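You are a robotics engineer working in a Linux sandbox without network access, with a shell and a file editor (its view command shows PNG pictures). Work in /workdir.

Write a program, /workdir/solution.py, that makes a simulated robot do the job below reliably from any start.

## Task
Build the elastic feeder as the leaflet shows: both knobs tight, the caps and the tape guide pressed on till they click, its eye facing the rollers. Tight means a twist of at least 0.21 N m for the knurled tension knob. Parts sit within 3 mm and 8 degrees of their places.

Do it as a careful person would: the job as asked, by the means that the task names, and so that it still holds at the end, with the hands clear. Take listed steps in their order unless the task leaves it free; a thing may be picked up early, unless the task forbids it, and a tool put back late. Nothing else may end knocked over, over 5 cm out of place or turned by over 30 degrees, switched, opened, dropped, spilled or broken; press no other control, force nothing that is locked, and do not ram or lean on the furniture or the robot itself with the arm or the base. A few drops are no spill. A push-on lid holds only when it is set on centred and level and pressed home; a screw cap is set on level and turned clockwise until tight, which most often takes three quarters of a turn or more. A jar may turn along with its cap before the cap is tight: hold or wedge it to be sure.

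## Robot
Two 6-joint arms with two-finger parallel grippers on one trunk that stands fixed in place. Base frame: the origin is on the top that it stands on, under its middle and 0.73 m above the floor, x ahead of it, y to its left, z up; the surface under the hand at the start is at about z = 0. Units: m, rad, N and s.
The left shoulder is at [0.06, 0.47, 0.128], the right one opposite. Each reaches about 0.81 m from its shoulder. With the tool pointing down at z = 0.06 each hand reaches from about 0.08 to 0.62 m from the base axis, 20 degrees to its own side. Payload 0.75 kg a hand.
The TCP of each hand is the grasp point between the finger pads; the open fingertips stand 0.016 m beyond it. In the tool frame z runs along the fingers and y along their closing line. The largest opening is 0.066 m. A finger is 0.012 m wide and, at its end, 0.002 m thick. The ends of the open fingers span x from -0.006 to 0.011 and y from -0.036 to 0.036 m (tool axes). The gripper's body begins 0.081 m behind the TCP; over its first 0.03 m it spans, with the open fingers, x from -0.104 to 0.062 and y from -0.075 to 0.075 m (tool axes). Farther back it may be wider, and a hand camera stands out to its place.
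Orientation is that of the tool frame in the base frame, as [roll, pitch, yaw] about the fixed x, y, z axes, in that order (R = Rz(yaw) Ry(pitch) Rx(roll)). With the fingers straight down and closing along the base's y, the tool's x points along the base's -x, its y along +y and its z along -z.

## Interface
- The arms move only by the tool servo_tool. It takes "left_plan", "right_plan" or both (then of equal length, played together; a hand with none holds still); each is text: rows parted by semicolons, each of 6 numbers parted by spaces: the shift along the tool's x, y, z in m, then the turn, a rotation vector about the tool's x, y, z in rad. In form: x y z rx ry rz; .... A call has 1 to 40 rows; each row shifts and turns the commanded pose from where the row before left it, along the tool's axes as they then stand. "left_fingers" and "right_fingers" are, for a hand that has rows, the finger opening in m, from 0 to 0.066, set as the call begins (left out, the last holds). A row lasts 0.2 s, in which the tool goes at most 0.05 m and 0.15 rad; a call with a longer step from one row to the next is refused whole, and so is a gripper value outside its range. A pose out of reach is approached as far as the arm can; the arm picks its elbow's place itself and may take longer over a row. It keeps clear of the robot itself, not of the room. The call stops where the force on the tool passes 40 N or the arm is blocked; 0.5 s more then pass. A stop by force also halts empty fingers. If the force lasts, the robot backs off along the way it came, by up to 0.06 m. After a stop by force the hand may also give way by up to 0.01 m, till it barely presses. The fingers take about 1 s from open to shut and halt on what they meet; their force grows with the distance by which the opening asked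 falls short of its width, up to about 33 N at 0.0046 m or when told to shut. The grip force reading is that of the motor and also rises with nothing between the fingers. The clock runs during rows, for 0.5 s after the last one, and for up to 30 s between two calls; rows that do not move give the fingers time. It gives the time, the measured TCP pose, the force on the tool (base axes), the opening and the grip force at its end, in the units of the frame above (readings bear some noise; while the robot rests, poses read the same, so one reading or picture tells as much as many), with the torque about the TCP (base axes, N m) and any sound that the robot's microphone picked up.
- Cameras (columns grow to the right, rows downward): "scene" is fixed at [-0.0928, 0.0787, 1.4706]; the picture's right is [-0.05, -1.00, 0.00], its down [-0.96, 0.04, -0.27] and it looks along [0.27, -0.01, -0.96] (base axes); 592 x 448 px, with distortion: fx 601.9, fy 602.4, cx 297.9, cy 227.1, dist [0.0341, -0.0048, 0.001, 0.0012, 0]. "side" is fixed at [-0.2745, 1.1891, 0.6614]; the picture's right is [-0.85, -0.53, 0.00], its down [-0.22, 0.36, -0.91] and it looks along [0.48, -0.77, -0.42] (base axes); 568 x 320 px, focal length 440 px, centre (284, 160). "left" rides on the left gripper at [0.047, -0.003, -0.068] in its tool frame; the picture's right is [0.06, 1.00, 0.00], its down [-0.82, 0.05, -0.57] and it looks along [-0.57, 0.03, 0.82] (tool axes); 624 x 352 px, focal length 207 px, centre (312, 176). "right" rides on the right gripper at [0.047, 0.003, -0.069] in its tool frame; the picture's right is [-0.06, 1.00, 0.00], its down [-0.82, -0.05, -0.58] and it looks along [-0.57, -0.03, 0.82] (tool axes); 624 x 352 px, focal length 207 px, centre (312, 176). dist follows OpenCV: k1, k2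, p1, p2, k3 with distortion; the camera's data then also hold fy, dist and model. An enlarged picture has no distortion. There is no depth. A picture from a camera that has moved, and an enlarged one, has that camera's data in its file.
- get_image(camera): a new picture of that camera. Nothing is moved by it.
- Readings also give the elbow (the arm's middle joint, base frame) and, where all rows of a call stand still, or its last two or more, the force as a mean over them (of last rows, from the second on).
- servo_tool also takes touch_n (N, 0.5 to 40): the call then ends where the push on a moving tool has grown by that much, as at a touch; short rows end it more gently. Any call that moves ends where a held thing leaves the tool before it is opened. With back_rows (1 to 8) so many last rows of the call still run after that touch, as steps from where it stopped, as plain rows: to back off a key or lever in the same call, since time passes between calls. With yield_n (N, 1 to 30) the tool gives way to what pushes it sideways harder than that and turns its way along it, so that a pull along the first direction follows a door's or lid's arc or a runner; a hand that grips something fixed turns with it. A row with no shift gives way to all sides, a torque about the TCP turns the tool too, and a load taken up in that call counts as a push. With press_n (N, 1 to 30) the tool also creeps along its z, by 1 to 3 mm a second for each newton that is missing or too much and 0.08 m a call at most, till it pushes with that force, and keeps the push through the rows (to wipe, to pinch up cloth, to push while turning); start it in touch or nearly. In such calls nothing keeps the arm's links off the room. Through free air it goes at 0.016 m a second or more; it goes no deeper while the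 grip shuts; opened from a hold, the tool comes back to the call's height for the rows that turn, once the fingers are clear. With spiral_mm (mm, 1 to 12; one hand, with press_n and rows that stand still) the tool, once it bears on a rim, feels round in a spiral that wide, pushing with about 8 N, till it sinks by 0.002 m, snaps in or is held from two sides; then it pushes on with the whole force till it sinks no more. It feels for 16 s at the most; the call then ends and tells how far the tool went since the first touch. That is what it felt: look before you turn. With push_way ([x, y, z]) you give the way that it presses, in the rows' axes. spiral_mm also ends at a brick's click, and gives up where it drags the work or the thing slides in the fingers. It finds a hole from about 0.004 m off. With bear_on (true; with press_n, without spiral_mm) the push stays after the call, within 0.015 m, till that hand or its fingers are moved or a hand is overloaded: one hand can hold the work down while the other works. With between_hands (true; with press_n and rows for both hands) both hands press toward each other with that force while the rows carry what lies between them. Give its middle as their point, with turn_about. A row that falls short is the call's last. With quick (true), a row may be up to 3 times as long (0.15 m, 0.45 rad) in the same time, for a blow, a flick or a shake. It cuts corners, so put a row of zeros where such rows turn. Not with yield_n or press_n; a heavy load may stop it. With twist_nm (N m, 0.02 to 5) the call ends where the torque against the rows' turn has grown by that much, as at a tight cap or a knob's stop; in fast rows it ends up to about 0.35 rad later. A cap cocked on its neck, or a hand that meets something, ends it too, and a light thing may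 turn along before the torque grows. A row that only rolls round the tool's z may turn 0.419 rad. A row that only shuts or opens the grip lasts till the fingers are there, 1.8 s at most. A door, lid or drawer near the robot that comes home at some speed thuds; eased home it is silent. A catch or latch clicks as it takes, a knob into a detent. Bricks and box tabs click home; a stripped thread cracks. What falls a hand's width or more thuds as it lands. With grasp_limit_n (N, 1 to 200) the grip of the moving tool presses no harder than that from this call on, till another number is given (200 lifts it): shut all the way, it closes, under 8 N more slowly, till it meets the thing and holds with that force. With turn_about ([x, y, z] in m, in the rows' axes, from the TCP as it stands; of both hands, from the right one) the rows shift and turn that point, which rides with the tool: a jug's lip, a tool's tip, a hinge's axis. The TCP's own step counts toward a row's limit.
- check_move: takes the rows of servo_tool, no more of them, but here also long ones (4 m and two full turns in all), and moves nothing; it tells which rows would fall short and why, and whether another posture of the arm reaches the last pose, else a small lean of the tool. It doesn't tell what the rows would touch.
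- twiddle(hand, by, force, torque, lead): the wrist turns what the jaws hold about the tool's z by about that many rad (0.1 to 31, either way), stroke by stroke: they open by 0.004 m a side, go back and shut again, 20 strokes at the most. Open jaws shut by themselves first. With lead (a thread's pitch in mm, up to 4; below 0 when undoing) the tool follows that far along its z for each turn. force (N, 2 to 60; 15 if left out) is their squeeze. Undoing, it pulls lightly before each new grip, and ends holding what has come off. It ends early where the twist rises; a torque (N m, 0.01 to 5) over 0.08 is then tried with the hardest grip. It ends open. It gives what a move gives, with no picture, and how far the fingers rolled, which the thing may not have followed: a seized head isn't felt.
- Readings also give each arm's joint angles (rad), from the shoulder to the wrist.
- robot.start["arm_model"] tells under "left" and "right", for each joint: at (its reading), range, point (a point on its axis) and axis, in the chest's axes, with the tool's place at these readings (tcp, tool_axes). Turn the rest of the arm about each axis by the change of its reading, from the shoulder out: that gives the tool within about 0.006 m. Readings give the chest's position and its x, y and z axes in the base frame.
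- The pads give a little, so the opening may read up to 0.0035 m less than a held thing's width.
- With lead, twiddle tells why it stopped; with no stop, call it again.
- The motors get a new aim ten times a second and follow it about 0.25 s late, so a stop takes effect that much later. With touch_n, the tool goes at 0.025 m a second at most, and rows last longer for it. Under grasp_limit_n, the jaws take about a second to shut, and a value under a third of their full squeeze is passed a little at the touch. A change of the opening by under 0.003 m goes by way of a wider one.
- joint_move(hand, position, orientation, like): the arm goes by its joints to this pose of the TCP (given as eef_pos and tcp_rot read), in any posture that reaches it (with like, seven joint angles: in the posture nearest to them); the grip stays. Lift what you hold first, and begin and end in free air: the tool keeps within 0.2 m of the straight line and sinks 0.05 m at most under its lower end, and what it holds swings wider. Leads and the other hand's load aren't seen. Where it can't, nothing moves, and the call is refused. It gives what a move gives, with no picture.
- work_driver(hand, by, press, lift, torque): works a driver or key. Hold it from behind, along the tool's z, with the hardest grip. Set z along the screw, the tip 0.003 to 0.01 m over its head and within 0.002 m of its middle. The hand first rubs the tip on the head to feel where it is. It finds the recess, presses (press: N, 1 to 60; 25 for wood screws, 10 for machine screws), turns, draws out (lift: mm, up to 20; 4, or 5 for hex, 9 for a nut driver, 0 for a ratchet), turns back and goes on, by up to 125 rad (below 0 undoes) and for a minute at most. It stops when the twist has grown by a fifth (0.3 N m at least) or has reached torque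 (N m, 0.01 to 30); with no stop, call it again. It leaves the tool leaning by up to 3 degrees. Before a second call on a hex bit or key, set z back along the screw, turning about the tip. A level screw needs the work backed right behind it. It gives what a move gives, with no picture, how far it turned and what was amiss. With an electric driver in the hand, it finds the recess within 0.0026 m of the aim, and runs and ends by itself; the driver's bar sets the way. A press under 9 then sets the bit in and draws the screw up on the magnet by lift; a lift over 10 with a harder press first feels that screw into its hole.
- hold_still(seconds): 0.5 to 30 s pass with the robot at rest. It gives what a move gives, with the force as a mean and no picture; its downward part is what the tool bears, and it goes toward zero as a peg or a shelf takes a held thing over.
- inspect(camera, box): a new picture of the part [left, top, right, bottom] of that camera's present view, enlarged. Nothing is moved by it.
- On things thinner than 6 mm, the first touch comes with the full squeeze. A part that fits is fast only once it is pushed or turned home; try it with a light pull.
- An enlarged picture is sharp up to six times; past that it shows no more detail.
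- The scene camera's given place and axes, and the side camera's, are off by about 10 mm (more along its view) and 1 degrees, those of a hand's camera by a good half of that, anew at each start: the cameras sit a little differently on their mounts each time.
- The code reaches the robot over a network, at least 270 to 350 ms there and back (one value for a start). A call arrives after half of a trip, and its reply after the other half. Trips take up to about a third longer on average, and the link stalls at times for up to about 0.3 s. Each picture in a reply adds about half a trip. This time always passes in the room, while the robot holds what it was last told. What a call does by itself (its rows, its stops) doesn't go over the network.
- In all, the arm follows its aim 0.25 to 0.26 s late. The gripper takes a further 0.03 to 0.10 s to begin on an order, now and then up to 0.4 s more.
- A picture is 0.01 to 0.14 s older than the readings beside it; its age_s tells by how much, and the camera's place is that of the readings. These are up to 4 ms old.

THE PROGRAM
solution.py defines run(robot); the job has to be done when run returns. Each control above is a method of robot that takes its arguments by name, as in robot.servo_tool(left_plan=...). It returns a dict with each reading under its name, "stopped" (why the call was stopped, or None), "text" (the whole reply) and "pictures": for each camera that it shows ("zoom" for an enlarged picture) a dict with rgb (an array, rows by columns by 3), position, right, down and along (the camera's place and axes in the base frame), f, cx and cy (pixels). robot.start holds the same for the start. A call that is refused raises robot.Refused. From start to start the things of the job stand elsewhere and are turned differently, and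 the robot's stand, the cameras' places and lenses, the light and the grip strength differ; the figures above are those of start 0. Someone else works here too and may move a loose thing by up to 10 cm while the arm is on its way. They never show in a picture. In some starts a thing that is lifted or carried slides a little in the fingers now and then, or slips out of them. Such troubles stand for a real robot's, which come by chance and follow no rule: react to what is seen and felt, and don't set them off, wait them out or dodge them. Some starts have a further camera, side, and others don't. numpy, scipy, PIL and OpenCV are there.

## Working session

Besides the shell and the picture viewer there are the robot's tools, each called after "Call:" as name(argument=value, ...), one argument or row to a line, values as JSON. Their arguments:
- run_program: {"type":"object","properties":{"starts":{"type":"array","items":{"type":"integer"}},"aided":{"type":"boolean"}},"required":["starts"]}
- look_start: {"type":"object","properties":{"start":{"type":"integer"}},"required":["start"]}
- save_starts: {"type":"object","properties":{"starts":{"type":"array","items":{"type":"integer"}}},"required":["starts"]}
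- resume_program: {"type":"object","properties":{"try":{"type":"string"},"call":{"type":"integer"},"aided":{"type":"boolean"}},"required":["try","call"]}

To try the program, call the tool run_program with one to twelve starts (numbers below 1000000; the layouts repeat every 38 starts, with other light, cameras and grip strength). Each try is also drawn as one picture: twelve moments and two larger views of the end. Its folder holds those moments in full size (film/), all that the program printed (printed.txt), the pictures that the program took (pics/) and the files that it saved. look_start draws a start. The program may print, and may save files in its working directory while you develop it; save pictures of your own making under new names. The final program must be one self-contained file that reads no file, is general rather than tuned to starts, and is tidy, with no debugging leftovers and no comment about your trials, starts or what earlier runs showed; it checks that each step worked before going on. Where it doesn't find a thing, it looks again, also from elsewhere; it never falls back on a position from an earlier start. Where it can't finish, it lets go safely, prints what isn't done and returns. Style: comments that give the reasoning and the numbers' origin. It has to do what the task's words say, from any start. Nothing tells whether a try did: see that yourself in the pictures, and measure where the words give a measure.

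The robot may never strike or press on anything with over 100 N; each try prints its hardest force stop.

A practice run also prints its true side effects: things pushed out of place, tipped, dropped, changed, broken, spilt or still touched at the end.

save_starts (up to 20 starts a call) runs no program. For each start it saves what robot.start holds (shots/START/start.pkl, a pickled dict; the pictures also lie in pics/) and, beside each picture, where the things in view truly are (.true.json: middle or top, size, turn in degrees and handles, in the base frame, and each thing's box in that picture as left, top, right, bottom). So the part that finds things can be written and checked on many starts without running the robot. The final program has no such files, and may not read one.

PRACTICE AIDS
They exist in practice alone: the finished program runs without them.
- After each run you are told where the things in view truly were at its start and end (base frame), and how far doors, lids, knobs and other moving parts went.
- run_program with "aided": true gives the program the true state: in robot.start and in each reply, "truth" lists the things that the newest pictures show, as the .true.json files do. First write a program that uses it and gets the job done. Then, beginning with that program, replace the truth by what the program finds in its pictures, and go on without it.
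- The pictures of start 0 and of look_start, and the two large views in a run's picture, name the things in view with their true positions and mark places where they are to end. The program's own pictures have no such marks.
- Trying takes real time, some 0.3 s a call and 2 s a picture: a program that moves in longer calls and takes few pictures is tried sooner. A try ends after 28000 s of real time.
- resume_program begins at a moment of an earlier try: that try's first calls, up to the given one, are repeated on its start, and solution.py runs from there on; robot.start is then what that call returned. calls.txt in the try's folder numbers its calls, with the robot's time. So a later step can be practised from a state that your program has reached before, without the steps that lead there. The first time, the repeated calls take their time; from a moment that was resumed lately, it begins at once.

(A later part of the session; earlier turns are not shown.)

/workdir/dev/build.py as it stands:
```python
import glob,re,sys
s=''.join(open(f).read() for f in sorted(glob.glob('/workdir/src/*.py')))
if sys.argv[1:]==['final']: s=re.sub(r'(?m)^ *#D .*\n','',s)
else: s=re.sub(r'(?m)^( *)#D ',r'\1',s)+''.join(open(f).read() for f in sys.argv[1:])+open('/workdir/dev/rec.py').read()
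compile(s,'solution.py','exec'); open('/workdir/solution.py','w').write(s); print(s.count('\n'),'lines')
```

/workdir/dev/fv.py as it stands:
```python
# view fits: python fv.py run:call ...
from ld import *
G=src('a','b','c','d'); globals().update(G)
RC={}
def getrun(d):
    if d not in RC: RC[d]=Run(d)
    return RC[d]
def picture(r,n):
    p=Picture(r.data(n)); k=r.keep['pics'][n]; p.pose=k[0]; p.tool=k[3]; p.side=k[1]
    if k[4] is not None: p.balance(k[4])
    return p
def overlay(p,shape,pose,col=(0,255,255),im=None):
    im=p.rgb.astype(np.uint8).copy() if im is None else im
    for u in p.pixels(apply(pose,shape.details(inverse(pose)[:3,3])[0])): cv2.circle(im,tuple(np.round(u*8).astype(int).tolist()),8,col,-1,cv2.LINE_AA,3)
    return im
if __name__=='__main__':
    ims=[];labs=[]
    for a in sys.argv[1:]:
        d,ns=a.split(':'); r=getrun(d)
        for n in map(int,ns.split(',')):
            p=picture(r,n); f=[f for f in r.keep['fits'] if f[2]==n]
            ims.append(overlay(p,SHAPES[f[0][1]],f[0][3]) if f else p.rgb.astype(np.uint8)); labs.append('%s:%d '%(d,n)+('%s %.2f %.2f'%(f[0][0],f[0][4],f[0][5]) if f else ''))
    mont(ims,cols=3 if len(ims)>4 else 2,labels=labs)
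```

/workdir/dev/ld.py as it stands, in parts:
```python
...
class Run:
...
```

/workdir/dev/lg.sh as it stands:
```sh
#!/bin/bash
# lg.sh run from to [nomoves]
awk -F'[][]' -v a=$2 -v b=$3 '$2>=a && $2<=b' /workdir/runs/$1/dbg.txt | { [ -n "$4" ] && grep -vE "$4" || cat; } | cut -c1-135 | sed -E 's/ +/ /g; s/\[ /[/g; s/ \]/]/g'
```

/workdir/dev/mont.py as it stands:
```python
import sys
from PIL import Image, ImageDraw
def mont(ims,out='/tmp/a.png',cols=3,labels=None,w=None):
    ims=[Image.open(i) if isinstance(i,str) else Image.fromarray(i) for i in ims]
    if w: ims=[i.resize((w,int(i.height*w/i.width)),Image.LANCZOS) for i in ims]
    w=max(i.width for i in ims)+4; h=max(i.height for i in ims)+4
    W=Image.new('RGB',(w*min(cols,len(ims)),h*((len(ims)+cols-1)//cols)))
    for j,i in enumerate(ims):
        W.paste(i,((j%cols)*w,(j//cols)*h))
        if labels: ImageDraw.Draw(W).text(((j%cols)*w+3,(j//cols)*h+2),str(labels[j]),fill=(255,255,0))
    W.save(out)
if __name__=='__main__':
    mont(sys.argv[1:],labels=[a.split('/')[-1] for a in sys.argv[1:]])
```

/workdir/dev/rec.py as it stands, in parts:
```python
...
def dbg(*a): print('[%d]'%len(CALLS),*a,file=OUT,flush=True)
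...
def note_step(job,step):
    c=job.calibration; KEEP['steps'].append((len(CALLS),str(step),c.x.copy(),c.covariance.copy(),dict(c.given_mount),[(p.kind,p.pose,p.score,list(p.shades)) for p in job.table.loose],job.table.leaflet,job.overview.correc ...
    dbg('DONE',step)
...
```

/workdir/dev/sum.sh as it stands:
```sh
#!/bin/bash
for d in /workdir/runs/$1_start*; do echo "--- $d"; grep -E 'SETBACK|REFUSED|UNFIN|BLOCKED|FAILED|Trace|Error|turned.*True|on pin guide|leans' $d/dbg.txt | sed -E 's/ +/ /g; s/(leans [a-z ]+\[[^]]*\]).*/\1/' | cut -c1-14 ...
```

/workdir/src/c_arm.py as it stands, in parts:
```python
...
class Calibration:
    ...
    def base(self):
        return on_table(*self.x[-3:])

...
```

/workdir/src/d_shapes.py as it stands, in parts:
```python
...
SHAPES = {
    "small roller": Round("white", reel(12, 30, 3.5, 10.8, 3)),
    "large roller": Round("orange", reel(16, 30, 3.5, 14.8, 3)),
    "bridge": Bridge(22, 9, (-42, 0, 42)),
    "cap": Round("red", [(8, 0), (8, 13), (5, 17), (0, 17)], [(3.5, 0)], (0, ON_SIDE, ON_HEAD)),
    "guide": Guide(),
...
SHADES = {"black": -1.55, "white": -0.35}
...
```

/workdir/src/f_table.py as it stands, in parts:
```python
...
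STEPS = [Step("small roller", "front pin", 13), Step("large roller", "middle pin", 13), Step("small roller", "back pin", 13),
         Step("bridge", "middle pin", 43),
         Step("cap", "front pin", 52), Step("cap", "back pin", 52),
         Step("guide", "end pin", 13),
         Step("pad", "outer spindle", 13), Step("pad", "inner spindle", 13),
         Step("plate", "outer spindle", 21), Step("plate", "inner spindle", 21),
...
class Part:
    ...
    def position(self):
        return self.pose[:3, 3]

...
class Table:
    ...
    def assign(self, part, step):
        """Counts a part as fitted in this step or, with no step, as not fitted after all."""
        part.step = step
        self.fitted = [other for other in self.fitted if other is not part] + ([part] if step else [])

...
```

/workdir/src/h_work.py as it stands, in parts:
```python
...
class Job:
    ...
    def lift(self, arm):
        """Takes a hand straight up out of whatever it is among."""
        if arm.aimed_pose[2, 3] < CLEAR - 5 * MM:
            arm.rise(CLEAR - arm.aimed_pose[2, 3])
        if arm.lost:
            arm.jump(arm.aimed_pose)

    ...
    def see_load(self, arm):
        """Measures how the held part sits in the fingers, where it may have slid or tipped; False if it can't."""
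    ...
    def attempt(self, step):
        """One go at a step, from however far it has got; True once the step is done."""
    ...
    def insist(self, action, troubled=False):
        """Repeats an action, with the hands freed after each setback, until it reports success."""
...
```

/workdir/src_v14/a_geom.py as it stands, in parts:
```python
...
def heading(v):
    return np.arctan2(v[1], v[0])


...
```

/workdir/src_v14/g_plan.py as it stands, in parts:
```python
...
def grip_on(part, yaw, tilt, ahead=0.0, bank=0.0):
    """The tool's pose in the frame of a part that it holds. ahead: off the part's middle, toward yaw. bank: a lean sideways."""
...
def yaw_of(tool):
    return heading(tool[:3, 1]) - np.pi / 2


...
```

Call:
run_program(
  starts=[317,327,328,320,319,340,341,342],
)

```text
start 317: the program ran to its end; ended at 1522 s after 889 calls; force stops 0; side effects: none; picture: runs/042_start317/film.png
truly, at the start (base frame, m): feeder base middle [0.281, -0.073, 0.052], turned -87.0 degrees; brake pad middle [0.21, 0.172, 0.004], turned 176.0 degrees; spool plate middle [0.4, 0.157, 0.005], turned 179.0 degrees; black elastic spool middle [0.221, 0.342, 0.026], turned 60.0 degrees; spool collar middle [0.33, 0.143, 0.006], turned 15.0 degrees; brake pad middle [0.451, 0.075, 0.004], turned 61.0 degrees; spool plate middle [0.573, 0.34, 0.005], turned -134.0 degrees; white elastic spool middle [0.394, 0.44, 0.026], turned -161.0 degrees; spool collar middle [0.394, 0.343, 0.006], turned -56.0 degrees; small roller middle [0.219, -0.428, 0.015], turned -32.0 degrees; large roller middle [0.299, -0.43, 0.015], turned -118.0 degrees; small roller middle [0.469, -0.122, 0.015], turned -45.0 degrees; roller bridge middle [0.529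, -0.4, 0.005], turned -173.0 degrees; knurled tension knob middle [0.399, -0.031, 0.008], turned 13.0 degrees; knurled tension knob middle [0.366, -0.371, 0.008], turned -74.0 degrees; pin cap middle [0.596, -0.251, 0.009], turned 88.0 degrees
truly, at the end (base frame, m): feeder base middle [0.28, -0.073, 0.052], turned -87.0 degrees; brake pad middle [0.288, 0.025, 0.017], turned 169.0 degrees; spool plate middle [0.292, -0.055, 0.025], turned 160.0 degrees; black elastic spool middle [0.287, 0.025, 0.056], turned 34.0 degrees; spool collar middle [0.291, -0.054, 0.088], turned 0.0 degrees; spool plate middle [0.288, 0.025, 0.025], turned 178.0 degrees; white elastic spool middle [0.292, -0.054, 0.056], turned 145.0 degrees; spool collar middle [0.287, 0.026, 0.088], turned -105.0 degrees; small roller middle [0.326, -0.134, 0.028], turned -19.0 degrees; large roller middle [0.283, -0.136, 0.028], turned -86.0 degrees; small roller middle [0.242, -0.139, 0.028], turned -42.0 degrees; roller bridge middle [0.284, -0.137, 0.048], turned 93.0 degrees; knurled tension knob middle [0.291, -0.054, 0.101], turned -1.0 degrees; knurled tension knob middle [0.287, 0.026, 0.101], turned -56.0 degrees; pin cap middle [0.326, -0.135, 0.061], turned -136.0 degrees; pin cap middle [0.242, -0.139, 0.061], turned -172.0 degrees
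The feeder is built.

start 327: the program ran to its end; ended at 1610 s after 862 calls; force stops 0; side effects: none; picture: runs/042_start327/film.png
truly, at the start (base frame, m): feeder base middle [0.246, -0.054, 0.052], turned 153.0 degrees; brake pad middle [0.227, 0.213, 0.004], turned -65.0 degrees; spool plate middle [0.382, 0.32, 0.005], turned -67.0 degrees; black elastic spool middle [0.614, 0.292, 0.026], turned 88.0 degrees; spool collar middle [0.453, 0.019, 0.006], turned 91.0 degrees; brake pad middle [0.299, 0.134, 0.004], turned 116.0 degrees; spool plate middle [0.164, 0.122, 0.005], turned 113.0 degrees; white elastic spool middle [0.23, 0.318, 0.026], turned 6.0 degrees; spool collar middle [0.472, 0.349, 0.006], turned 71.0 degrees; small roller middle [0.383, 0.114, 0.015], turned -127.0 degrees; large roller middle [0.214, -0.452, 0.015], turned -50.0 degrees; small roller middle [0.339, -0.344, 0.015], turned -88.0 degrees; roller bridge middle [0.578, -0.4, 0.005], turned -153.0 degrees; knurled tension knob middle [0.316, -0.295, 0.008], turned -82.0 degrees; knurled tension knob middle [0.47, -0.364, 0.008], turned 163.0 degrees; pin cap middle [0.316, -0.23, 0.009], turned -47.0 degrees
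truly, at the end (base frame, m): feeder base middle [0.246, -0.057, 0.052], turned 151.0 degrees; brake pad middle [0.256, -0.077, 0.017], turned -104.0 degrees; spool plate middle [0.256, -0.076, 0.025], turned -105.0 degrees; black elastic spool middle [0.326, -0.114, 0.056], turned 54.0 degrees; spool collar middle [0.326, -0.114, 0.088], turned 94.0 degrees; brake pad middle [0.326, -0.114, 0.017], turned 116.0 degrees; spool plate middle [0.326, -0.114, 0.025], turned 85.0 degrees; white elastic spool middle [0.256, -0.076, 0.056], turned -93.0 degrees; spool collar middle [0.255, -0.075, 0.088], turned 22.0 degrees; small roller middle [0.21, 0.011, 0.028], turned -145.0 degrees; large roller middle [0.189, -0.026, 0.028], turned 11.0 degrees; small roller middle [0.169, -0.062, 0.028], turned -36.0 degrees; roller bridge middle [0.19, -0.026, 0.048], turned -28.0 degrees; knurled tension knob middle [0.326, -0.114, 0.101], turned -93.0 degrees; knurled tension knob middle [0.256, -0.076, 0.101], turned -178.0 degrees; pin cap middle [0.21, 0.011, 0.061], turned -16.0 degrees
The feeder is built.

start 328: the program ran to its end; ended at 1737 s after 996 calls; force stops 0; side effects: none; picture: runs/042_start328/film.png
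truly, at the start (base frame, m): feeder base middle [0.233, 0.068, 0.052], turned -145.0 degrees; brake pad middle [0.62, 0.429, 0.004], turned -99.0 degrees; spool plate middle [0.442, 0.2, 0.005], turned 52.0 degrees; black elastic spool middle [0.431, 0.357, 0.026], turned -130.0 degrees; spool collar middle [0.537, 0.472, 0.006], turned 1.0 degrees; brake pad middle [0.464, 0.279, 0.004], turned 155.0 degrees; spool plate middle [0.33, 0.259, 0.005], turned 130.0 degrees; white elastic spool middle [0.358, 0.475, 0.026], turned 29.0 degrees; spool collar middle [0.425, 0.043, 0.006], turned 10.0 degrees; small roller middle [0.231, -0.168, 0.015], turned 34.0 degrees; large roller middle [0.443, -0.009, 0.015], turned -10.0 degrees; small roller middle [0.347, -0.288, 0.015], turned -117.0 degrees; roller bridge middle [0.416, -0.129, 0.005], turned -94.0 degrees; knurled tension knob middle [0.148, -0.222, 0.008], turned -137.0 degrees; knurled tension knob middle [0.582, -0.286, 0.008], turned 152.0 degrees; pin cap middle [0.174, -0.107, 0.009], turned 154.0 degrees
truly, at the end (base frame, m): feeder base middle [0.232, 0.075, 0.052], turned -143.0 degrees; brake pad middle [0.317, 0.124, 0.017], turned 122.0 degrees; spool plate middle [0.317, 0.124, 0.025], turned 38.0 degrees; black elastic spool middle [0.317, 0.125, 0.056], turned -165.0 degrees; spool collar middle [0.317, 0.125, 0.088], turned -25.0 degrees; brake pad middle [0.254, 0.076, 0.017], turned 151.0 degrees; spool plate middle [0.253, 0.076, 0.025], turned 112.0 degrees; white elastic spool middle [0.254, 0.076, 0.056], turned -84.0 degrees; spool collar middle [0.253, 0.076, 0.088], turned 8.0 degrees; small roller middle [0.206, 0.003, 0.028], turned 71.0 degrees; large roller middle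 [0.181, 0.035, 0.028], turned -32.0 degrees; small roller middle [0.155, 0.07, 0.028], turned -70.0 degrees; roller bridge middle [0.181, 0.036, 0.048], turned 37.0 degrees; knurled tension knob middle [0.253, 0.076, 0.101], turned 147.0 degrees; knurled tension knob middle [0.317, 0.125, 0.101], turned -153.0 degrees; pin cap middle [0.155, 0.069, 0.061], turned 161.0 degrees
The feeder is built.

start 320: the program ran to its end; ended at 1770 s after 1031 calls; force stops 0; side effects: none; picture: runs/042_start320/film.png
truly, at the start (base frame, m): feeder base middle [0.331, 0.074, 0.052], turned 2.0 degrees; brake pad middle [0.447, 0.206, 0.004], turned -134.0 degrees; spool plate middle [0.222, 0.25, 0.005], turned 22.0 degrees; black elastic spool middle [0.335, 0.461, 0.026], turned -27.0 degrees; spool collar middle [0.572, 0.445, 0.006], turned -21.0 degrees; brake pad middle [0.312, 0.23, 0.004], turned -97.0 degrees; spool plate middle [0.221, 0.482, 0.005], turned 7.0 degrees; white elastic spool middle [0.469, 0.511, 0.026], turned 23.0 degrees; spool collar middle [0.371, 0.357, 0.006], turned 144.0 degrees; small roller middle [0.235, -0.152, 0.015], turned 13.0 degrees; large roller middle [0.359, -0.101, 0.015], turned 41.0 degrees; small roller middle [0.373, -0.199, 0.015], turned 82.0 degrees; roller bridge middle [0.501, -0.255, 0.005], turned 98.0 degrees; knurled tension knob middle [0.397, -0.384, 0.008], turned -175.0 degrees; knurled tension knob middle [0.288, -0.165, 0.008], turned 68.0 degrees; pin cap middle [0.562, -0.311, 0.009], turned -28.0 degrees
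truly, at the end (base frame, m): feeder base middle [0.327, 0.082, 0.052], turned -1.0 degrees; brake pad middle [0.31, 0.094, 0.017], turned -145.0 degrees; spool plate middle [0.23, 0.095, 0.025], turned -10.0 degrees; black elastic spool middle [0.23, 0.095, 0.056], turned -98.0 degrees; spool collar middle [0.31, 0.095, 0.088], turned 159.0 degrees; brake pad middle [0.23, 0.095, 0.017], turned -129.0 degrees; spool plate middle [0.31, 0.095, 0.025], turned -42.0 degrees; white elastic spool middle [0.31, 0.094, 0.056], turned -29.0 degrees; spool collar middle [0.23, 0.095, 0.088], turned 93.0 degrees; small roller middle [0.39, 0.039, 0.028], turned 151.0 degrees; large roller middle [0.392, 0.08, 0.028], turned 20.0 degrees; small roller middle [0.393, 0.123, 0.028], turned 121.0 degrees; roller bridge middle [0.392, 0.081, 0.048], turned 179.0 degrees; knurled tension knob middle [0.31, 0.094, 0.101], turned -127.0 degrees; knurled tension knob middle [0.23, 0.096, 0.101], turned 54.0 degrees; pin cap middle [0.391, 0.039, 0.061], turned 10.0 degrees
The feeder is built.

start 319: the program ran to its end; ended at 1698 s after 936 calls; force stops 0; side effects: none; picture: runs/042_start319/film.png
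truly, at the start (base frame, m): feeder base middle [0.209, 0.186, 0.052], turned -17.0 degrees; brake pad middle [0.187, 0.326, 0.004], turned -21.0 degrees; spool plate middle [0.443, 0.249, 0.005], turned 62.0 degrees; black elastic spool middle [0.443, 0.468, 0.026], turned -170.0 degrees; spool collar middle [0.336, 0.35, 0.006], turned -65.0 degrees; brake pad middle [0.426, 0.153, 0.004], turned 2.0 degrees; spool plate middle [0.222, 0.405, 0.005], turned -36.0 degrees; white elastic spool middle [0.33, 0.467, 0.026], turned 23.0 degrees; spool collar middle [0.414, 0.401, 0.006], turned 133.0 degrees; small roller middle [0.471, -0.118, 0.015], turned 110.0 degrees; large roller middle [0.407, -0.096, 0.015], turned 107.0 degrees; small roller middle [0.348, -0.219, 0.015], turned 176.0 degrees; roller bridge middle [0.435, -0.322, 0.005], turned 128.0 degrees; knurled tension knob middle [0.314, -0.136, 0.008], turned -84.0 degrees; knurled tension knob middle [0.45, -0.197, 0.008], turned -54.0 degrees; pin cap middle [0.267, 0.004, 0.009], turned 74.0 degrees
truly, at the end (base frame, m): feeder base middle [0.209, 0.186, 0.052], turned -17.0 degrees; spool plate middle [0.119, 0.226, 0.025], turned 26.0 degrees; black elastic spool middle [0.119, 0.225, 0.056], turned 114.0 degrees; spool collar middle [0.119, 0.225, 0.088], turned -113.0 degrees; spool plate middle [0.196, 0.202, 0.025], turned -82.0 degrees; white elastic spool middle [0.195, 0.202, 0.056], turned -33.0 degrees; spool collar middle [0.196, 0.203, 0.088], turned 76.0 degrees; small roller middle [0.258, 0.127, 0.028], turned 153.0 degrees; large roller middle [0.271, 0.168, 0.028], turned -98.0 degrees; small roller middle [0.283, 0.207, 0.028], turned 29.0 degrees; roller bridge middle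 [0.271, 0.167, 0.048], turned 164.0 degrees; knurled tension knob middle [0.119, 0.225, 0.101], turned -94.0 degrees; knurled tension knob middle [0.195, 0.202, 0.101], turned -49.0 degrees; pin cap middle [0.258, 0.127, 0.061], turned 78.0 degrees; pin cap middle [0.282, 0.207, 0.061], turned 56.0 degrees; tape guide middle [0.324, 0.151, 0.035], turned -15.0 degrees
The feeder is built.

start 340: the program ran to its end; ended at 1841 s after 1074 calls; force stops 0; side effects: none; picture: runs/042_start340/film.png
truly, at the start (base frame, m): feeder base middle [0.335, -0.007, 0.052], turned -90.0 degrees; brake pad middle [0.215, 0.41, 0.004], turned -84.0 degrees; spool plate middle [0.419, 0.222, 0.005], turned 125.0 degrees; black elastic spool middle [0.294, 0.471, 0.026], turned 56.0 degrees; spool collar middle [0.223, 0.145, 0.006], turned 172.0 degrees; brake pad middle [0.665, 0.256, 0.004], turned 158.0 degrees; spool plate middle [0.308, 0.197, 0.005], turned -61.0 degrees; white elastic spool middle [0.49, 0.42, 0.026], turned 90.0 degrees; spool collar middle [0.573, 0.37, 0.006], turned 161.0 degrees; small roller middle [0.435, -0.179, 0.015], turned -103.0 degrees; large roller middle [0.216, -0.064, 0.015], turned -105.0 degrees; small roller middle [0.443, 0.14, 0.015], turned 142.0 degrees; roller bridge middle [0.424, -0.341, 0.005], turned 47.0 degrees; knurled tension knob middle [0.575, -0.263, 0.008], turned -17.0 degrees; knurled tension knob middle [0.115, -0.267, 0.008], turned -145.0 degrees; pin cap middle [0.45, -0.107, 0.009], turned 49.0 degrees
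truly, at the end (base frame, m): feeder base middle [0.334, -0.01, 0.052], turned -90.0 degrees; brake pad middle [0.346, 0.087, 0.017], turned -85.0 degrees; spool plate middle [0.346, 0.087, 0.025], turned 105.0 degrees; black elastic spool middle [0.345, 0.088, 0.056], turned 6.0 degrees; spool collar middle [0.346, 0.088, 0.088], turned -178.0 degrees; spool plate middle [0.346, 0.008, 0.025], turned -82.0 degrees; white elastic spool middle [0.346, 0.008, 0.056], turned 30.0 degrees; spool collar middle [0.345, 0.007, 0.088], turned 108.0 degrees; small roller middle [0.292, -0.074, 0.028], turned -92.0 degrees; large roller middle [0.333, -0.074, 0.028], turned -135.0 degrees; small roller middle [0.376, -0.074, 0.028], turned 47.0 degrees; roller bridge middle [0.334, -0.074, 0.048], turned 90.0 degrees; knurled tension knob middle [0.346, 0.008, 0.101], turned -98.0 degrees; knurled tension knob middle [0.345, 0.088, 0.101], turned -158.0 degrees; pin cap middle [0.292, -0.074, 0.061], turned 98.0 degrees; pin cap middle [0.376, -0.074, 0.061], turned 128.0 degrees
The feeder is built.

start 341: the program ran to its end; ended at 1741 s after 1045 calls; force stops 0; side effects: none; picture: runs/042_start341/film.png
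truly, at the start (base frame, m): feeder base middle [0.34, -0.008, 0.052], turned -94.0 degrees; brake pad middle [0.467, 0.078, 0.004], turned -122.0 degrees; spool plate middle [0.439, 0.266, 0.005], turned -110.0 degrees; black elastic spool middle [0.217, 0.346, 0.026], turned -104.0 degrees; spool collar middle [0.291, 0.18, 0.006], turned -146.0 degrees; brake pad middle [0.506, 0.42, 0.004], turned 5.0 degrees; spool plate middle [0.156, 0.117, 0.005], turned -121.0 degrees; white elastic spool middle [0.342, 0.312, 0.026], turned 134.0 degrees; spool collar middle [0.515, 0.305, 0.006], turned 13.0 degrees; small roller middle [0.34, -0.287, 0.015], turned -26.0 degrees; large roller middle [0.393, -0.349, 0.015], turned -88.0 degrees; small roller middle [0.466, -0.038, 0.015], turned -107.0 degrees; roller bridge middle [0.586, -0.39, 0.005], turned 23.0 degrees; knurled tension knob middle [0.278, -0.434, 0.008], turned -40.0 degrees; knurled tension knob middle [0.216, -0.327, 0.008], turned 28.0 degrees; pin cap middle [0.513, -0.341, 0.009], turned 10.0 degrees
truly, at the end (base frame, m): feeder base middle [0.339, -0.007, 0.052], turned -94.0 degrees; brake pad middle [0.352, 0.01, 0.017], turned -134.0 degrees; spool plate middle [0.357, 0.091, 0.025], turned -134.0 degrees; black elastic spool middle [0.357, 0.091, 0.056], turned -117.0 degrees; spool collar middle [0.357, 0.091, 0.088], turned -121.0 degrees; brake pad middle [0.357, 0.09, 0.017], turned -39.0 degrees; spool plate middle [0.352, 0.01, 0.025], turned 126.0 degrees; white elastic spool middle [0.352, 0.011, 0.056], turned 111.0 degrees; spool collar middle [0.352, 0.01, 0.088], turned -20.0 degrees; small roller middle [0.293, -0.067, 0.028], turned 1.0 degrees; large roller middle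 [0.334, -0.07, 0.028], turned -71.0 degrees; small roller middle [0.376, -0.073, 0.028], turned -150.0 degrees; roller bridge middle [0.334, -0.07, 0.048], turned -94.0 degrees; knurled tension knob middle [0.357, 0.09, 0.101], turned 13.0 degrees; knurled tension knob middle [0.352, 0.01, 0.101], turned -105.0 degrees; pin cap middle [0.376, -0.073, 0.061], turned 46.0 degrees
The feeder is built.

start 342: the program ran to its end; ended at 1629 s after 913 calls; force stops 0; side effects: none; picture: runs/042_start342/film.png
truly, at the start (base frame, m): feeder base middle [0.325, 0.04, 0.052], turned -90.0 degrees; brake pad middle [0.458, -0.072, 0.004], turned 61.0 degrees; spool plate middle [0.439, 0.291, 0.005], turned 10.0 degrees; black elastic spool middle [0.28, 0.525, 0.026], turned -174.0 degrees; spool collar middle [0.484, 0.085, 0.006], turned -25.0 degrees; brake pad middle [0.339, 0.405, 0.004], turned 49.0 degrees; spool plate middle [0.599, 0.422, 0.005], turned -106.0 degrees; white elastic spool middle [0.631, 0.327, 0.026], turned -9.0 degrees; spool collar middle [0.33, 0.237, 0.006], turned -53.0 degrees; small roller middle [0.217, -0.057, 0.015], turned -146.0 degrees; large roller middle [0.464, -0.245, 0.015], turned -86.0 degrees; small roller middle [0.377, -0.317, 0.015], turned -4.0 degrees; roller bridge middle [0.208, -0.329, 0.005], turned 16.0 degrees; knurled tension knob middle [0.255, -0.227, 0.008], turned -74.0 degrees; knurled tension knob middle [0.309, -0.137, 0.008], turned -93.0 degrees; pin cap middle [0.418, -0.179, 0.009], turned 156.0 degrees
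truly, at the end (base frame, m): feeder base middle [0.325, 0.04, 0.052], turned -90.0 degrees; brake pad middle [0.338, 0.058, 0.017], turned 72.0 degrees; spool plate middle [0.338, 0.138, 0.025], turned -10.0 degrees; black elastic spool middle [0.337, 0.138, 0.056], turned 126.0 degrees; spool collar middle [0.337, 0.058, 0.088], turned 65.0 degrees; brake pad middle [0.338, 0.138, 0.017], turned 9.0 degrees; spool plate middle [0.338, 0.057, 0.025], turned -116.0 degrees; white elastic spool middle [0.337, 0.058, 0.056], turned 131.0 degrees; spool collar middle [0.338, 0.137, 0.088], turned -64.0 degrees; small roller middle [0.367, -0.024, 0.028], turned -165.0 degrees; large roller middle [0.325, -0.024, 0.028], turned -75.0 degrees; small roller middle [0.283, -0.024, 0.028], turned 46.0 degrees; roller bridge middle [0.324, -0.024, 0.048], turned -90.0 degrees; knurled tension knob middle [0.337, 0.138, 0.101], turned -37.0 degrees; knurled tension knob middle [0.337, 0.058, 0.101], turned -119.0 degrees; pin cap middle [0.367, -0.024, 0.061], turned 175.0 degrees
The feeder is built.
```

```bash
cd /workdir && cp -r src src_v15; dev/sum.sh 042 | grep -vE 'turned|on pin guide|snaps: 3'; grep -h ' via ' runs/042*/dbg.txt | cut -c1-120
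```

```text
--- /workdir/runs/042_start317
--- /workdir/runs/042_start319
[170] SETBACK the small roller has gone
[183] leans small roller [0.8, 0.27]
[243] leans bridge [0.92]
[333] SETBACK things lie otherwise than planned
[661] leans knob [0.64, 0.3, 0.34]
[810] leans knob [0.65, 0.38, 0.4]
--- /workdir/runs/042_start320
[167] leans small roller [0.8, 0.27]
[331] leans cap [0.76, 0.44, 0.67]
[683] leans collar [0.14, 0.34]
[683] measure collar FAILED 0.34
[683] SETBACK the collar isn't where it was seen
[692] leans collar [0.82, 0.27]
[897] leans knob [0.66, 0.4, 0.38]
--- /workdir/runs/042_start327
[371] entered pad -0.8 BLOCKED
--- /workdir/runs/042_start328
[114] entered large roller 1.7 BLOCKED
[341] entered pad 3.5 BLOCKED
[355] entered pad 3.4 BLOCKED
[365] entered pad 3.4 BLOCKED
[368] SETBACK the pad won't go onto the pin
[389] leans pad [0.75, 0.27]
[422] SETBACK the pad on the outer spindle isn't down
[715] leans knob [0.72, 0.37, 0.42]
--- /workdir/runs/042_start340
[126] SETBACK the small roller has gone
[135] leans small roller [0.78, 0.38]
[166] leans small roller [0.71, 0.3]
[343] SETBACK no hand can take the guide
[461] leans pad [0.77, 0.24]
[783] leans knob [0.65, 0.39, 0.37]
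[905] SETBACK things lie otherwise than planned
[945] entered knob -1.3 BLOCKED
--- /workdir/runs/042_start341
[62] SETBACK the small roller has gone
[68] leans small roller [0.76, 0.32]
[257] SETBACK the bridge won't go onto the pin
[280] leans bridge [0.94]
[378] SETBACK things lie otherwise than planned
[437] SETBACK the pad slipped out
[448] leans pad [0.79, 0.26]
[765] leans knob [0.69, 0.41, 0.36]
--- /workdir/runs/042_start342
[642] leans knob [0.66, 0.36, 0.39]
[135] == the small roller on the back pin right cost 4.5 via [0.33 0.  ] [ 0.349 -0.223] tilt 0.00 lean 0.0
[209] == the bridge on the middle pin right cost 4.7 via [0.15 0.  ] [ 0.431 -0.324] tilt 0.00 lean 0.0
[627] == the knob on the outer spindle right cost 4.5 via [0.25 0.  ] [ 0.311 -0.139] tilt 0.00 lean 0.0
[773] == the knob on the inner spindle right cost 4.5 via [0.25 0.  ] [ 0.444 -0.201] tilt 0.00 lean 0.0
[124] == the small roller on the back pin right cost 4.5 via [ 0.27 -0.04] [ 0.383 -0.201] tilt 0.00 lean 0.0
[295] == the cap on the back pin right cost 6.0 via [ 0.15 -0.08] [ 0.234 -0.304] tilt 0.00 lean 0.0
[858] == the knob on the inner spindle right cost 4.5 via [ 0.26 -0.05] [ 0.401 -0.39 ] tilt 0.00 lean 0.0
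[681] == the knob on the outer spindle right cost 4.5 via [ 0.31 -0.03] [ 0.578 -0.281] tilt 0.00 lean 0.0
[120] == the small roller on the back pin left cost 4.6 via [ 0.23 -0.03] [0.442 0.123] tilt 0.00 lean 0.0
[130] == the small roller on the back pin left cost 4.5 via [ 0.23 -0.03] [0.446 0.079] tilt 0.00 lean 0.0
[428] == the pad on the inner spindle left cost 9.2 via [0.12 0.08] [0.676 0.251] tilt 0.52 lean 0.0
[746] == the knob on the outer spindle right cost 5.0 via [ 0.23 -0.03] [ 0.1   -0.269] tilt 0.00 lean 0.0
[728] == the knob on the outer spindle right cost 4.5 via [0.23 0.03] [ 0.288 -0.433] tilt 0.00 lean 0.0
[605] == the knob on the outer spindle right cost 4.5 via [ 0.17 -0.08] [ 0.25 -0.23] tilt 0.00 lean 0.0
```

```bash
cd /workdir/dev && ./lg.sh 042_start342 622 634 'base '; echo; ./lg.sh 042_start320 676 692 'base |\. [lr] '; echo; ./lg.sh 042_start341 172 258 'base |\. [lr] |load' | cut -c1-90; ./lg.sh 042_start341 200 216 'base |load|offset'; ./lg.sh 042_start328 400 445 'base |\. [lr] |load'
```

```text
[622] . r 0 [137. -197. 201.] err [-0.3 -1.1 0.6] F [1. -0. 2.] w 29.0 t [-1. 1. -2. 5.] 
[624] . r 18 [173. -83. 98.] err [-2.4 -1.7 -3.1] F [-0. -1. -3.] w 29.0 t [-1. 1. -3. 5.] 
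[625] . r 0 [170. -81. 88.] err [0.2 -0.7 -0.8] F [0. 0. 1.] w 29.0 t [-1. 1. -3. 5.] 
[626] load knob [-0.3 -0.3 18.5] moved [0. 0.1 -0.2] [0.2 0. 0.] 0.57
[627] . r 0 [175. -82. 51.] err [-0.1 0.2 0.1] F [0. 0. 1.] w 29.0 t [-1. 1. -2. 5.] 
[628] . r 0 [170. -80. 38.] err [0. -0.2 -0.5] F [0. 1. 1.] w 29.0 t [-1. 1. -2. 5.] 
[629] . r 4 [170. -81. 28.] err [-0. -0.3 -0.9] F [0. 0. 1.] w 29.0 t [-1. 1. -2. 5.] 
[630] . r 3 [170. -81. 23.] err [-0.1 -0.5 -0.3] F [-0. 1. 1.] w 29.0 t [-1. 1. -2. 5.] 
[631] . r 3 [169. -81. 19.] err [-0.2 -0.3 0.3] F [0. -0. 10.] w 29.0 t [-1. 1. -2. 5.] 
[632] . r 6 [169. -80. 19.] err [-0.2 -0.1 0.2] F [0. 0. 12.] w 29.0 t [-1. 1. -2. 5.] 
[633] . r 2 [169. -81. 19.] err [-0.3 -0.3 0.] F [0. -1. 3.] w 29.0 t [-1. 1. -2. 5.] 
[634] . r 5 [164. -80. 18.] err [-5.2 0.1 -0.7] F [-4. -2. 6.] w 45.0 t [-1. 1. -2. 5.] 

[676] measure collar [0.3 0.4] yaw 0 z 0.3 0.77
[679] measure collar [-0.4 0.5] yaw 0 z 0.5 0.7
[683] leans collar [0.14, 0.34] [0.12 0.16 0.1 0.33 0.3 0.14 0.25 0.16 0.14 0.11 0.15 0.11 0.34 0.3 0.14 0.24 0.15 0.13]
[683] measure collar FAILED 0.34
[683] SETBACK the collar isn't where it was seen
[687] new collar [0.634 0.417] 0.85 []
[687] == the collar on the inner spindle left cost 1.8 direct [0.634 0.417] tilt 0.26 lean 0.0
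[692] leans collar [0.82, 0.27] [0.27 0.17 0.22 0.22 0.2 0.24 0.24 0.27 0.25 0.27 0.21 0.24 0.21 0.2 0.16 0.24 0.27 0.26]
[692] measure collar [0.2 0.2] yaw 0 z 0.2 0.82

[175] offset [0.99 0.4] miss 1.34 over entry 17.2 [0.2 -0.1 -0.4]
[179] offset [0.08 1.19] miss 1.21 over entry 5.0 [0.2 -0.1 0.2]
[183] offset [0.46 0.86] miss 1.05 over entry 5.6 [0.2 0.1 -0.2]
[187] offset [-0.06 -2.96] miss 2.97 over entry 5.3 [-0. -0.1 -0.2]
[191] offset [0.99 2.73] miss 3.01 over entry 4.7 [0. -0.1 0.4]
[195] offset [0.25 -2.31] miss 2.34 over entry 5.4 [0.1 -0.2 -0.2]
[199] offset [0.29 1.44] miss 1.48 over entry 4.7 [-0. 0.1 0.1]
[203] offset [0.54 2.35] miss 2.42 over entry 5.4 [0. -0.1 -0.]
[207] offset [0.77 -3.64] miss 3.72 over entry 5.3 [0.1 -0.1 0.]
[211] offset [1.19 2.15] miss 2.47 over entry 4.1 [0. -0.2 0.]
[215] offset [-0.06 -3.34] miss 3.34 over entry 4.9 [-0.1 0.1 0.1]
[219] offset [1.17 1.56] miss 1.95 over entry 4.7 [0. -0.1 -0.]
[223] offset [0.88 1.22] miss 1.53 over entry 5.1 [0.1 -0.1 -0.1]
[227] offset [0.69 -3.96] miss 4.04 over entry 4.5 [-0.1 -0.1 -0.1]
[231] offset [1.11 1.34] miss 1.74 over entry 4.8 [-0. -0.1 0.]
[235] offset [0.36 1.99] miss 2.03 over entry 5.1 [0.2 -0.1 -0.1]
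[239] offset [-0.82 -3.13] miss 3.25 over entry 4.6 [-0.1 -0.2 -0.]
[243] offset [0.2 2.59] miss 2.61 over entry 5.0 [-0.2 -0. 0.1]
[247] offset [0.12 -1.99] miss 2.00 over entry 5.1 [-0.1 0. 0.1]
[251] offset [0.12 3.39] miss 3.39 over entry 4.3 [0.1 -0.2 0.]
[255] offset [-0.07 -2.65] miss 2.65 over entry 5.0 [-0.1 -0.1 0.]
[257] SETBACK the bridge won't go onto the pin
[200] . r 0 [346. -73. 90.] err [-0.1 -0.9 -4.] F [0. -1. -3.] w 20.7 t [-0. -0. -2. 1.] 
[201] . r 0 [341. -69. 82.] err [0.4 -0.2 -0.1] F [0. 0. 0.] w 20.7 t [-0. -0. -2. 1.] 
[204] . r 0 [344. -74. 90.] err [-0.4 -0.9 -3.6] F [-0. 0. -2.] w 20.7 t [-0. 1. -1. 2.] 
[205] . r 0 [339. -69. 82.] err [0.2 -0.3 0.2] F [0. 1. 0.] w 20.7 t [-0. 1. -1. 2.] 
[208] . r 0 [347. -74. 89.] err [-0.8 -1.4 -4.3] F [0. -0. -3.] w 20.7 t [-1. 1. -2. 3.] 
[209] . r 0 [343. -70. 82.] err [0.1 -0.6 0.1] F [1. 1. -0.] w 20.7 t [-1. 1. -2. 3.] 
[212] . r 0 [344. -73. 89.] err [-0.7 -0.2 -4.8] F [-1. -0. -3.] w 20.7 t [-0. 1. -2. 2.] 
[213] . r 0 [339. -68. 82.] err [-0.7 0.8 -0.1] F [0. 2. 0.] w 20.7 t [-0. 1. -2. 2.] 
[216] . r 0 [347. -74. 90.] err [-0.4 -1.3 -4.3] F [0. -0. -2.] w 20.7 t [-1. -0. -2. 2.] 
[402] offset [1.35 1.21] miss 1.81 over entry 15.9 [0. 0.2 0.2]
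[406] offset [-0.24 -0.14] miss 0.28 over entry 3.7 [-0.2 0.1 -0.3]
[407] entered pad -5.1 
[409] offset [-0.43 -0.88] miss 0.98 over entry -6.2 [0.1 0.2 -0.3]
[410] ledge pad 0 3.9
[411] ledge pad 1 -5.3
[417] pressed pad height 3.9 []
[421] on pin pad [0.2 -3.3 1.] yaw 0.0 0.41
[422] SETBACK the pad on the outer spindle isn't down
[427] on pin pad [0.1 -1. 2.2] yaw 0.0 0.68
[437] pressed pad height 1.7 []
[441] on pin pad [0.4 0.1 1.3] yaw 0.0 0.54
[442] DONE the pad on the outer spindle
[442] == the pad on the inner spindle left cost 0.6 direct [0.457 0.279] tilt 0.00 lean 0.0
```

```bash
cd /workdir/dev && ./lg.sh 042_start341 178 216 '\. [lr] |offset' | cut -c1-100; python - <<'E'
from ld import *
r=Run('042_start341')
for m in r.keep['moves']:
    if 180<=m[0]<=214: print(m[0],(m[3]*1e3).round().astype(int),m[5].astype(int))
E
python fv.py 042_start341:203,207,211,206
```

```text
[178] load bridge [2.1 0. 15.6] moved [0.1 -0.2 0.1] [-0. 0. 0.1] 0.85
[179] base right surprise 1.7 [344.4 -5. -93.8] [-0.1 -0.8 0.1 0.1 0. 0.1]
[182] load bridge [2.2 0. 15.4] moved [-0. -0.1 0.2] [0.1 0. 0.] 0.85
[183] base right surprise 2.6 [344. -5. -93.8] [-0.2 -1. 0.2 0.1 0. 0.1]
[186] load bridge [2.3 0.1 15.4] moved [-0. -0.1 -0.] [-0. -0. -0.1] 0.84
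[187] base right surprise 1.6 [344.3 -4.8 -93.8] [0. 0.9 0. 0. 0. -0.]
[190] load bridge [2.2 0.1 15.3] moved [-0. 0.1 0.1] [-0.1 0. -0.1] 0.86
[191] base right surprise 1.4 [344. -4.8 -93.8] [-0. -0.7 0. 0. -0. 0.]
[194] load bridge [2.4 0.1 15.3] moved [-0. -0.2 -0.] [0.1 -0. -0.1] 0.84
[195] base right surprise 1.0 [344.3 -4.7 -93.8] [0.1 0.7 0.1 0. 0. -0.]
[198] load bridge [2.3 0. 15.2] moved [0.1 0.1 0.1] [-0.1 0. 0.1] 0.84
[199] base right surprise 2.6 [343.9 -4.7 -93.8] [-0. -0.9 0.1 0. 0. 0.]
[202] load bridge [2.3 0. 15.1] moved [-0. 0. 0.] [-0. -0. -0.] 0.85
[203] base right surprise 6.0 [343.3 -4.8 -93.9] [-0.2 -1.9 0.2 0. 0. 0.1]
[206] load bridge [2.3 0. 15.2] moved [0. -0. -0.1] [-0. -0. -0.1] 0.83
[207] base right surprise 5.0 [343.8 -4.4 -93.7] [0. 1.4 0.1 0.1 0. -0.]
[210] load bridge [2.3 -0. 15.3] moved [0. -0. -0.] [0. 0. 0.1] 0.85
[211] base right surprise 3.1 [343.4 -4.5 -93.8] [-0.1 -1.1 0.2 0. 0. 0.]
[214] load bridge [2.3 0. 15.3] moved [-0. -0. -0.1] [-0.1 0. 0.1] 0.84
[215] base right surprise 2.9 [343.9 -4.3 -93.7] [0.1 1.2 0. 0. -0. -0.]
180 [ 941  509 1294   -2 1384 1018] [-1 -1 -1 -1  1 -1]
181 [ 953  509 1322   -2 1346 1038] [ 1  1  1 -1 -1  1]
184 [ 942  505 1303    0 1380 1018] [-1 -1 -1  1  1 -1]
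185 [ 956  511 1319   -1 1352 1039] [ 1  1  1  1 -1  1]
188 [ 939  505 1304   -3 1374 1013] [-1 -1 -1 -1  1 -1]
189 [ 949  515 1315   -3 1350 1022] [ 1  1  1 -1 -1  1]
192 [ 942  507 1299   -3 1381 1025] [-1 -1 -1 -1  1 -1]
193 [ 955  510 1319   -5 1353 1036] [ 1  1  1 -1 -1  1]
196 [ 939  510 1296   -3 1382 1018] [-1 -1 -1  1  1 -1]
197 [ 951  513 1317   -2 1348 1029] [ 1  1  1  1 -1  1]
200 [ 942  503 1307   -4 1373 1021] [-1 -1 -1 -1  1 -1]
201 [ 955  512 1319   -5 1351 1032] [ 1  1  1 -1 -1  1]
204 [ 946  499 1312   -5 1374 1025] [-1 -1 -1 -1  1 -1]
205 [ 959  506 1328   -7 1346 1037] [ 1  1  1 -1 -1  1]
208 [ 939  507 1301   -5 1380 1017] [-1 -1 -1 -1  1 -1]
209 [ 951  511 1320   -5 1347 1028] [ 1  1  1 -1 -1  1]
212 [ 945  502 1310   -2 1371 1024] [-1 -1 -1  1  1 -1]
213 [ 958  509 1324   -2 1346 1034] [ 1  1  1  1 -1  1]
```

```bash
cd /workdir/dev && cat x1.py; sed -n 36,50p ../src/f_table.py; grep -nE '^ *(51[3-9]|52[0-2])\b' ../runs/041_start317/calls.txt | cut -c1-100; ./lg.sh 041_start317 512 519
```

```text
# DEV: resume with the first DONE steps fitted
DONE, LAST, HINT = 12, 13, (.226,.17,0)
def _build(self):
    ps=[]
    for s in STEPS[:DONE+1]:
        p=Part(s.kind, SHAPES[s.kind], np.eye(4), 1); self.table.assign(p, s)
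        if s.winding: p.shades=[SHADES[s.winding]]
    self.done+=STEPS[:DONE]
    for a in self.arms: self.lift(a)
    self.insist(self.prepare); self.table.assign(p,None)
    first=[True]
    for st in STEPS[DONE:LAST]:
        def act():
            if first: first.pop(); self.hint=np.array(HINT)
            return self.attempt(st)
        self.insist(act); self.done.append(st); note_step(self, st)
Job.build=_build
         Step("guide", "end pin", 13),
         Step("pad", "outer spindle", 13), Step("pad", "inner spindle", 13),
         Step("plate", "outer spindle", 21), Step("plate", "inner spindle", 21),
         Step("spool", "outer spindle", 30, "black"), Step("spool", "inner spindle", 30, "white"),
         Step("collar", "outer spindle", 82), Step("collar", "inner spindle", 82),
         Step("knob", "outer spindle", 94), Step("knob", "inner spindle", 94)]


class Part:
    def __init__(self, kind, shape, pose, score):
        self.kind, self.shape, self.pose, self.score = kind, shape, pose, score
        self.step = None  # set from the moment that it heads for its pin
        self.lean, self.doubtful = 0, True  # doubtful: it may have fallen since its last close look
        self.shades = []
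        self.crispness = 0.0  # of the last look at it in the hand
513:513 739.6 s servo_tool
514:514 739.9 s inspect
515:515 747.5 s servo_tool
516:516 748.6 s joint_move
517:517 748.8 s inspect
518:518 749.4 s inspect
519:519 751.6 s servo_tool
520:520 753.5 s servo_tool
521:521 759.0 s servo_tool
522:522 760.2 s joint_move
[512] . l 0 [394. 438. 39.] err [0.3 0.3 -0.1] F [0. -0. 1.] w 63.6 t [-0. 0. -3. -1.] 
[513] . l 5 [395. 438. 39.] err [0.9 0.2 -0.3] F [-1. -1. 7.] w 54.1 t [-0. 0. -3. -1.] 
[514] load spool [10.3 0.2 36.1] moved [0.3 0.8 1.2] [0.3 -0.6 0.] 0.68
[515] . l 32 [288. -56. 177.] err [1. 1.9 -5.1] F [-1. 0. -3.] w 53.6 t [-0. 0. -3. -1.] 
[516] . l 0 [292. -57. 170.] err [-1.3 -0.6 10.] F [-2. -0. 17.] w 53.6 t [-0. 0. -3. -1.] 
[517] load spool [10.4 0.3 35.4] moved [-0.3 -0. 0.6] [-0.1 0.3 0.] 0.18
[518] load spool [12.5 0.2 43.3] moved [-0.5 -0.2 -7.5] [0.9 -2.4 0.] 0.26
[518] SETBACK the spool can't be made out in the hand
[519] . l 1 [293. -57. 170.] err [-0.3 -1.6 -0.2] F [-0. -0. 14.] w 53.4 t [-0. 0. -11. -1.] 
```

```bash
cd /workdir/dev && cat > mkres.py <<'E'
from ld import *
import base64
d,done,kind,side,tilt=sys.argv[1],int(sys.argv[2]),sys.argv[3],sys.argv[4],float(sys.argv[5]); pos=eval(sys.argv[6])
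st=Run(d).keep['steps'][done-1]
open('/workdir/dev/x20.py','w').write('''

import base64
ST=pickle.loads(base64.b64decode(%r))
def _build(self):
    n,_,x,C,gm,loose,leaflet,corr,arms=ST; c=self.calibration; DONE=%d
    i=np.r_[0:12,15:27,30:33] if len(x)==27 else np.arange(33)
    c.x[i]=x; c.covariance=np.eye(33)*1e-10; c.covariance[np.ix_(i,i)]=C; c.given_mount=gm
    self.table.leaflet,self.overview.correction=leaflet,corr
    for a,s in zip(self.arms,arms): a.trim=s[3]; a.woods=[s[4]]*3
    for s in STEPS[:DONE]:
        p=Part(s.kind, SHAPES[s.kind], np.eye(4), 1); self.table.assign(p, s)
        if s.winding: p.shades=[SHADES[s.winding]]
    self.done+=STEPS[:DONE]
    for k,pose,score,shades in loose:
        p=Part(k,SHAPES[k],pose,score); p.shades=shades; p.doubtful=False; self.table.loose.append(p)
    p=min((p for p in self.table.loose if p.kind==%r),key=lambda p:np.linalg.norm(p.position[:2]-%r)); self.table.loose.remove(p)
    arm=self.arms[%d]; arm.load,arm.grip=p,grip_on(p,0,%r); p.crispness=.68
    arm.grip=grip_on(p,yaw_of(arm.pose)-heading(c.base[:,0]),%r)
    self.lift(arm); dbg(self.see_load(arm))
    st=STEPS[DONE]; self.insist(lambda:self.attempt(st),troubled=True); note_step(self,st)
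Job.build=_build
'''%(base64.b64encode(pickle.dumps(st)),done,kind,pos,side=='right',tilt,tilt))
E
python mkres.py 041_start317 12 spool left 0.24 '(.399,.44)'; cd ..; python dev/build.py dev/x20.py
```

```text
2484 lines
```

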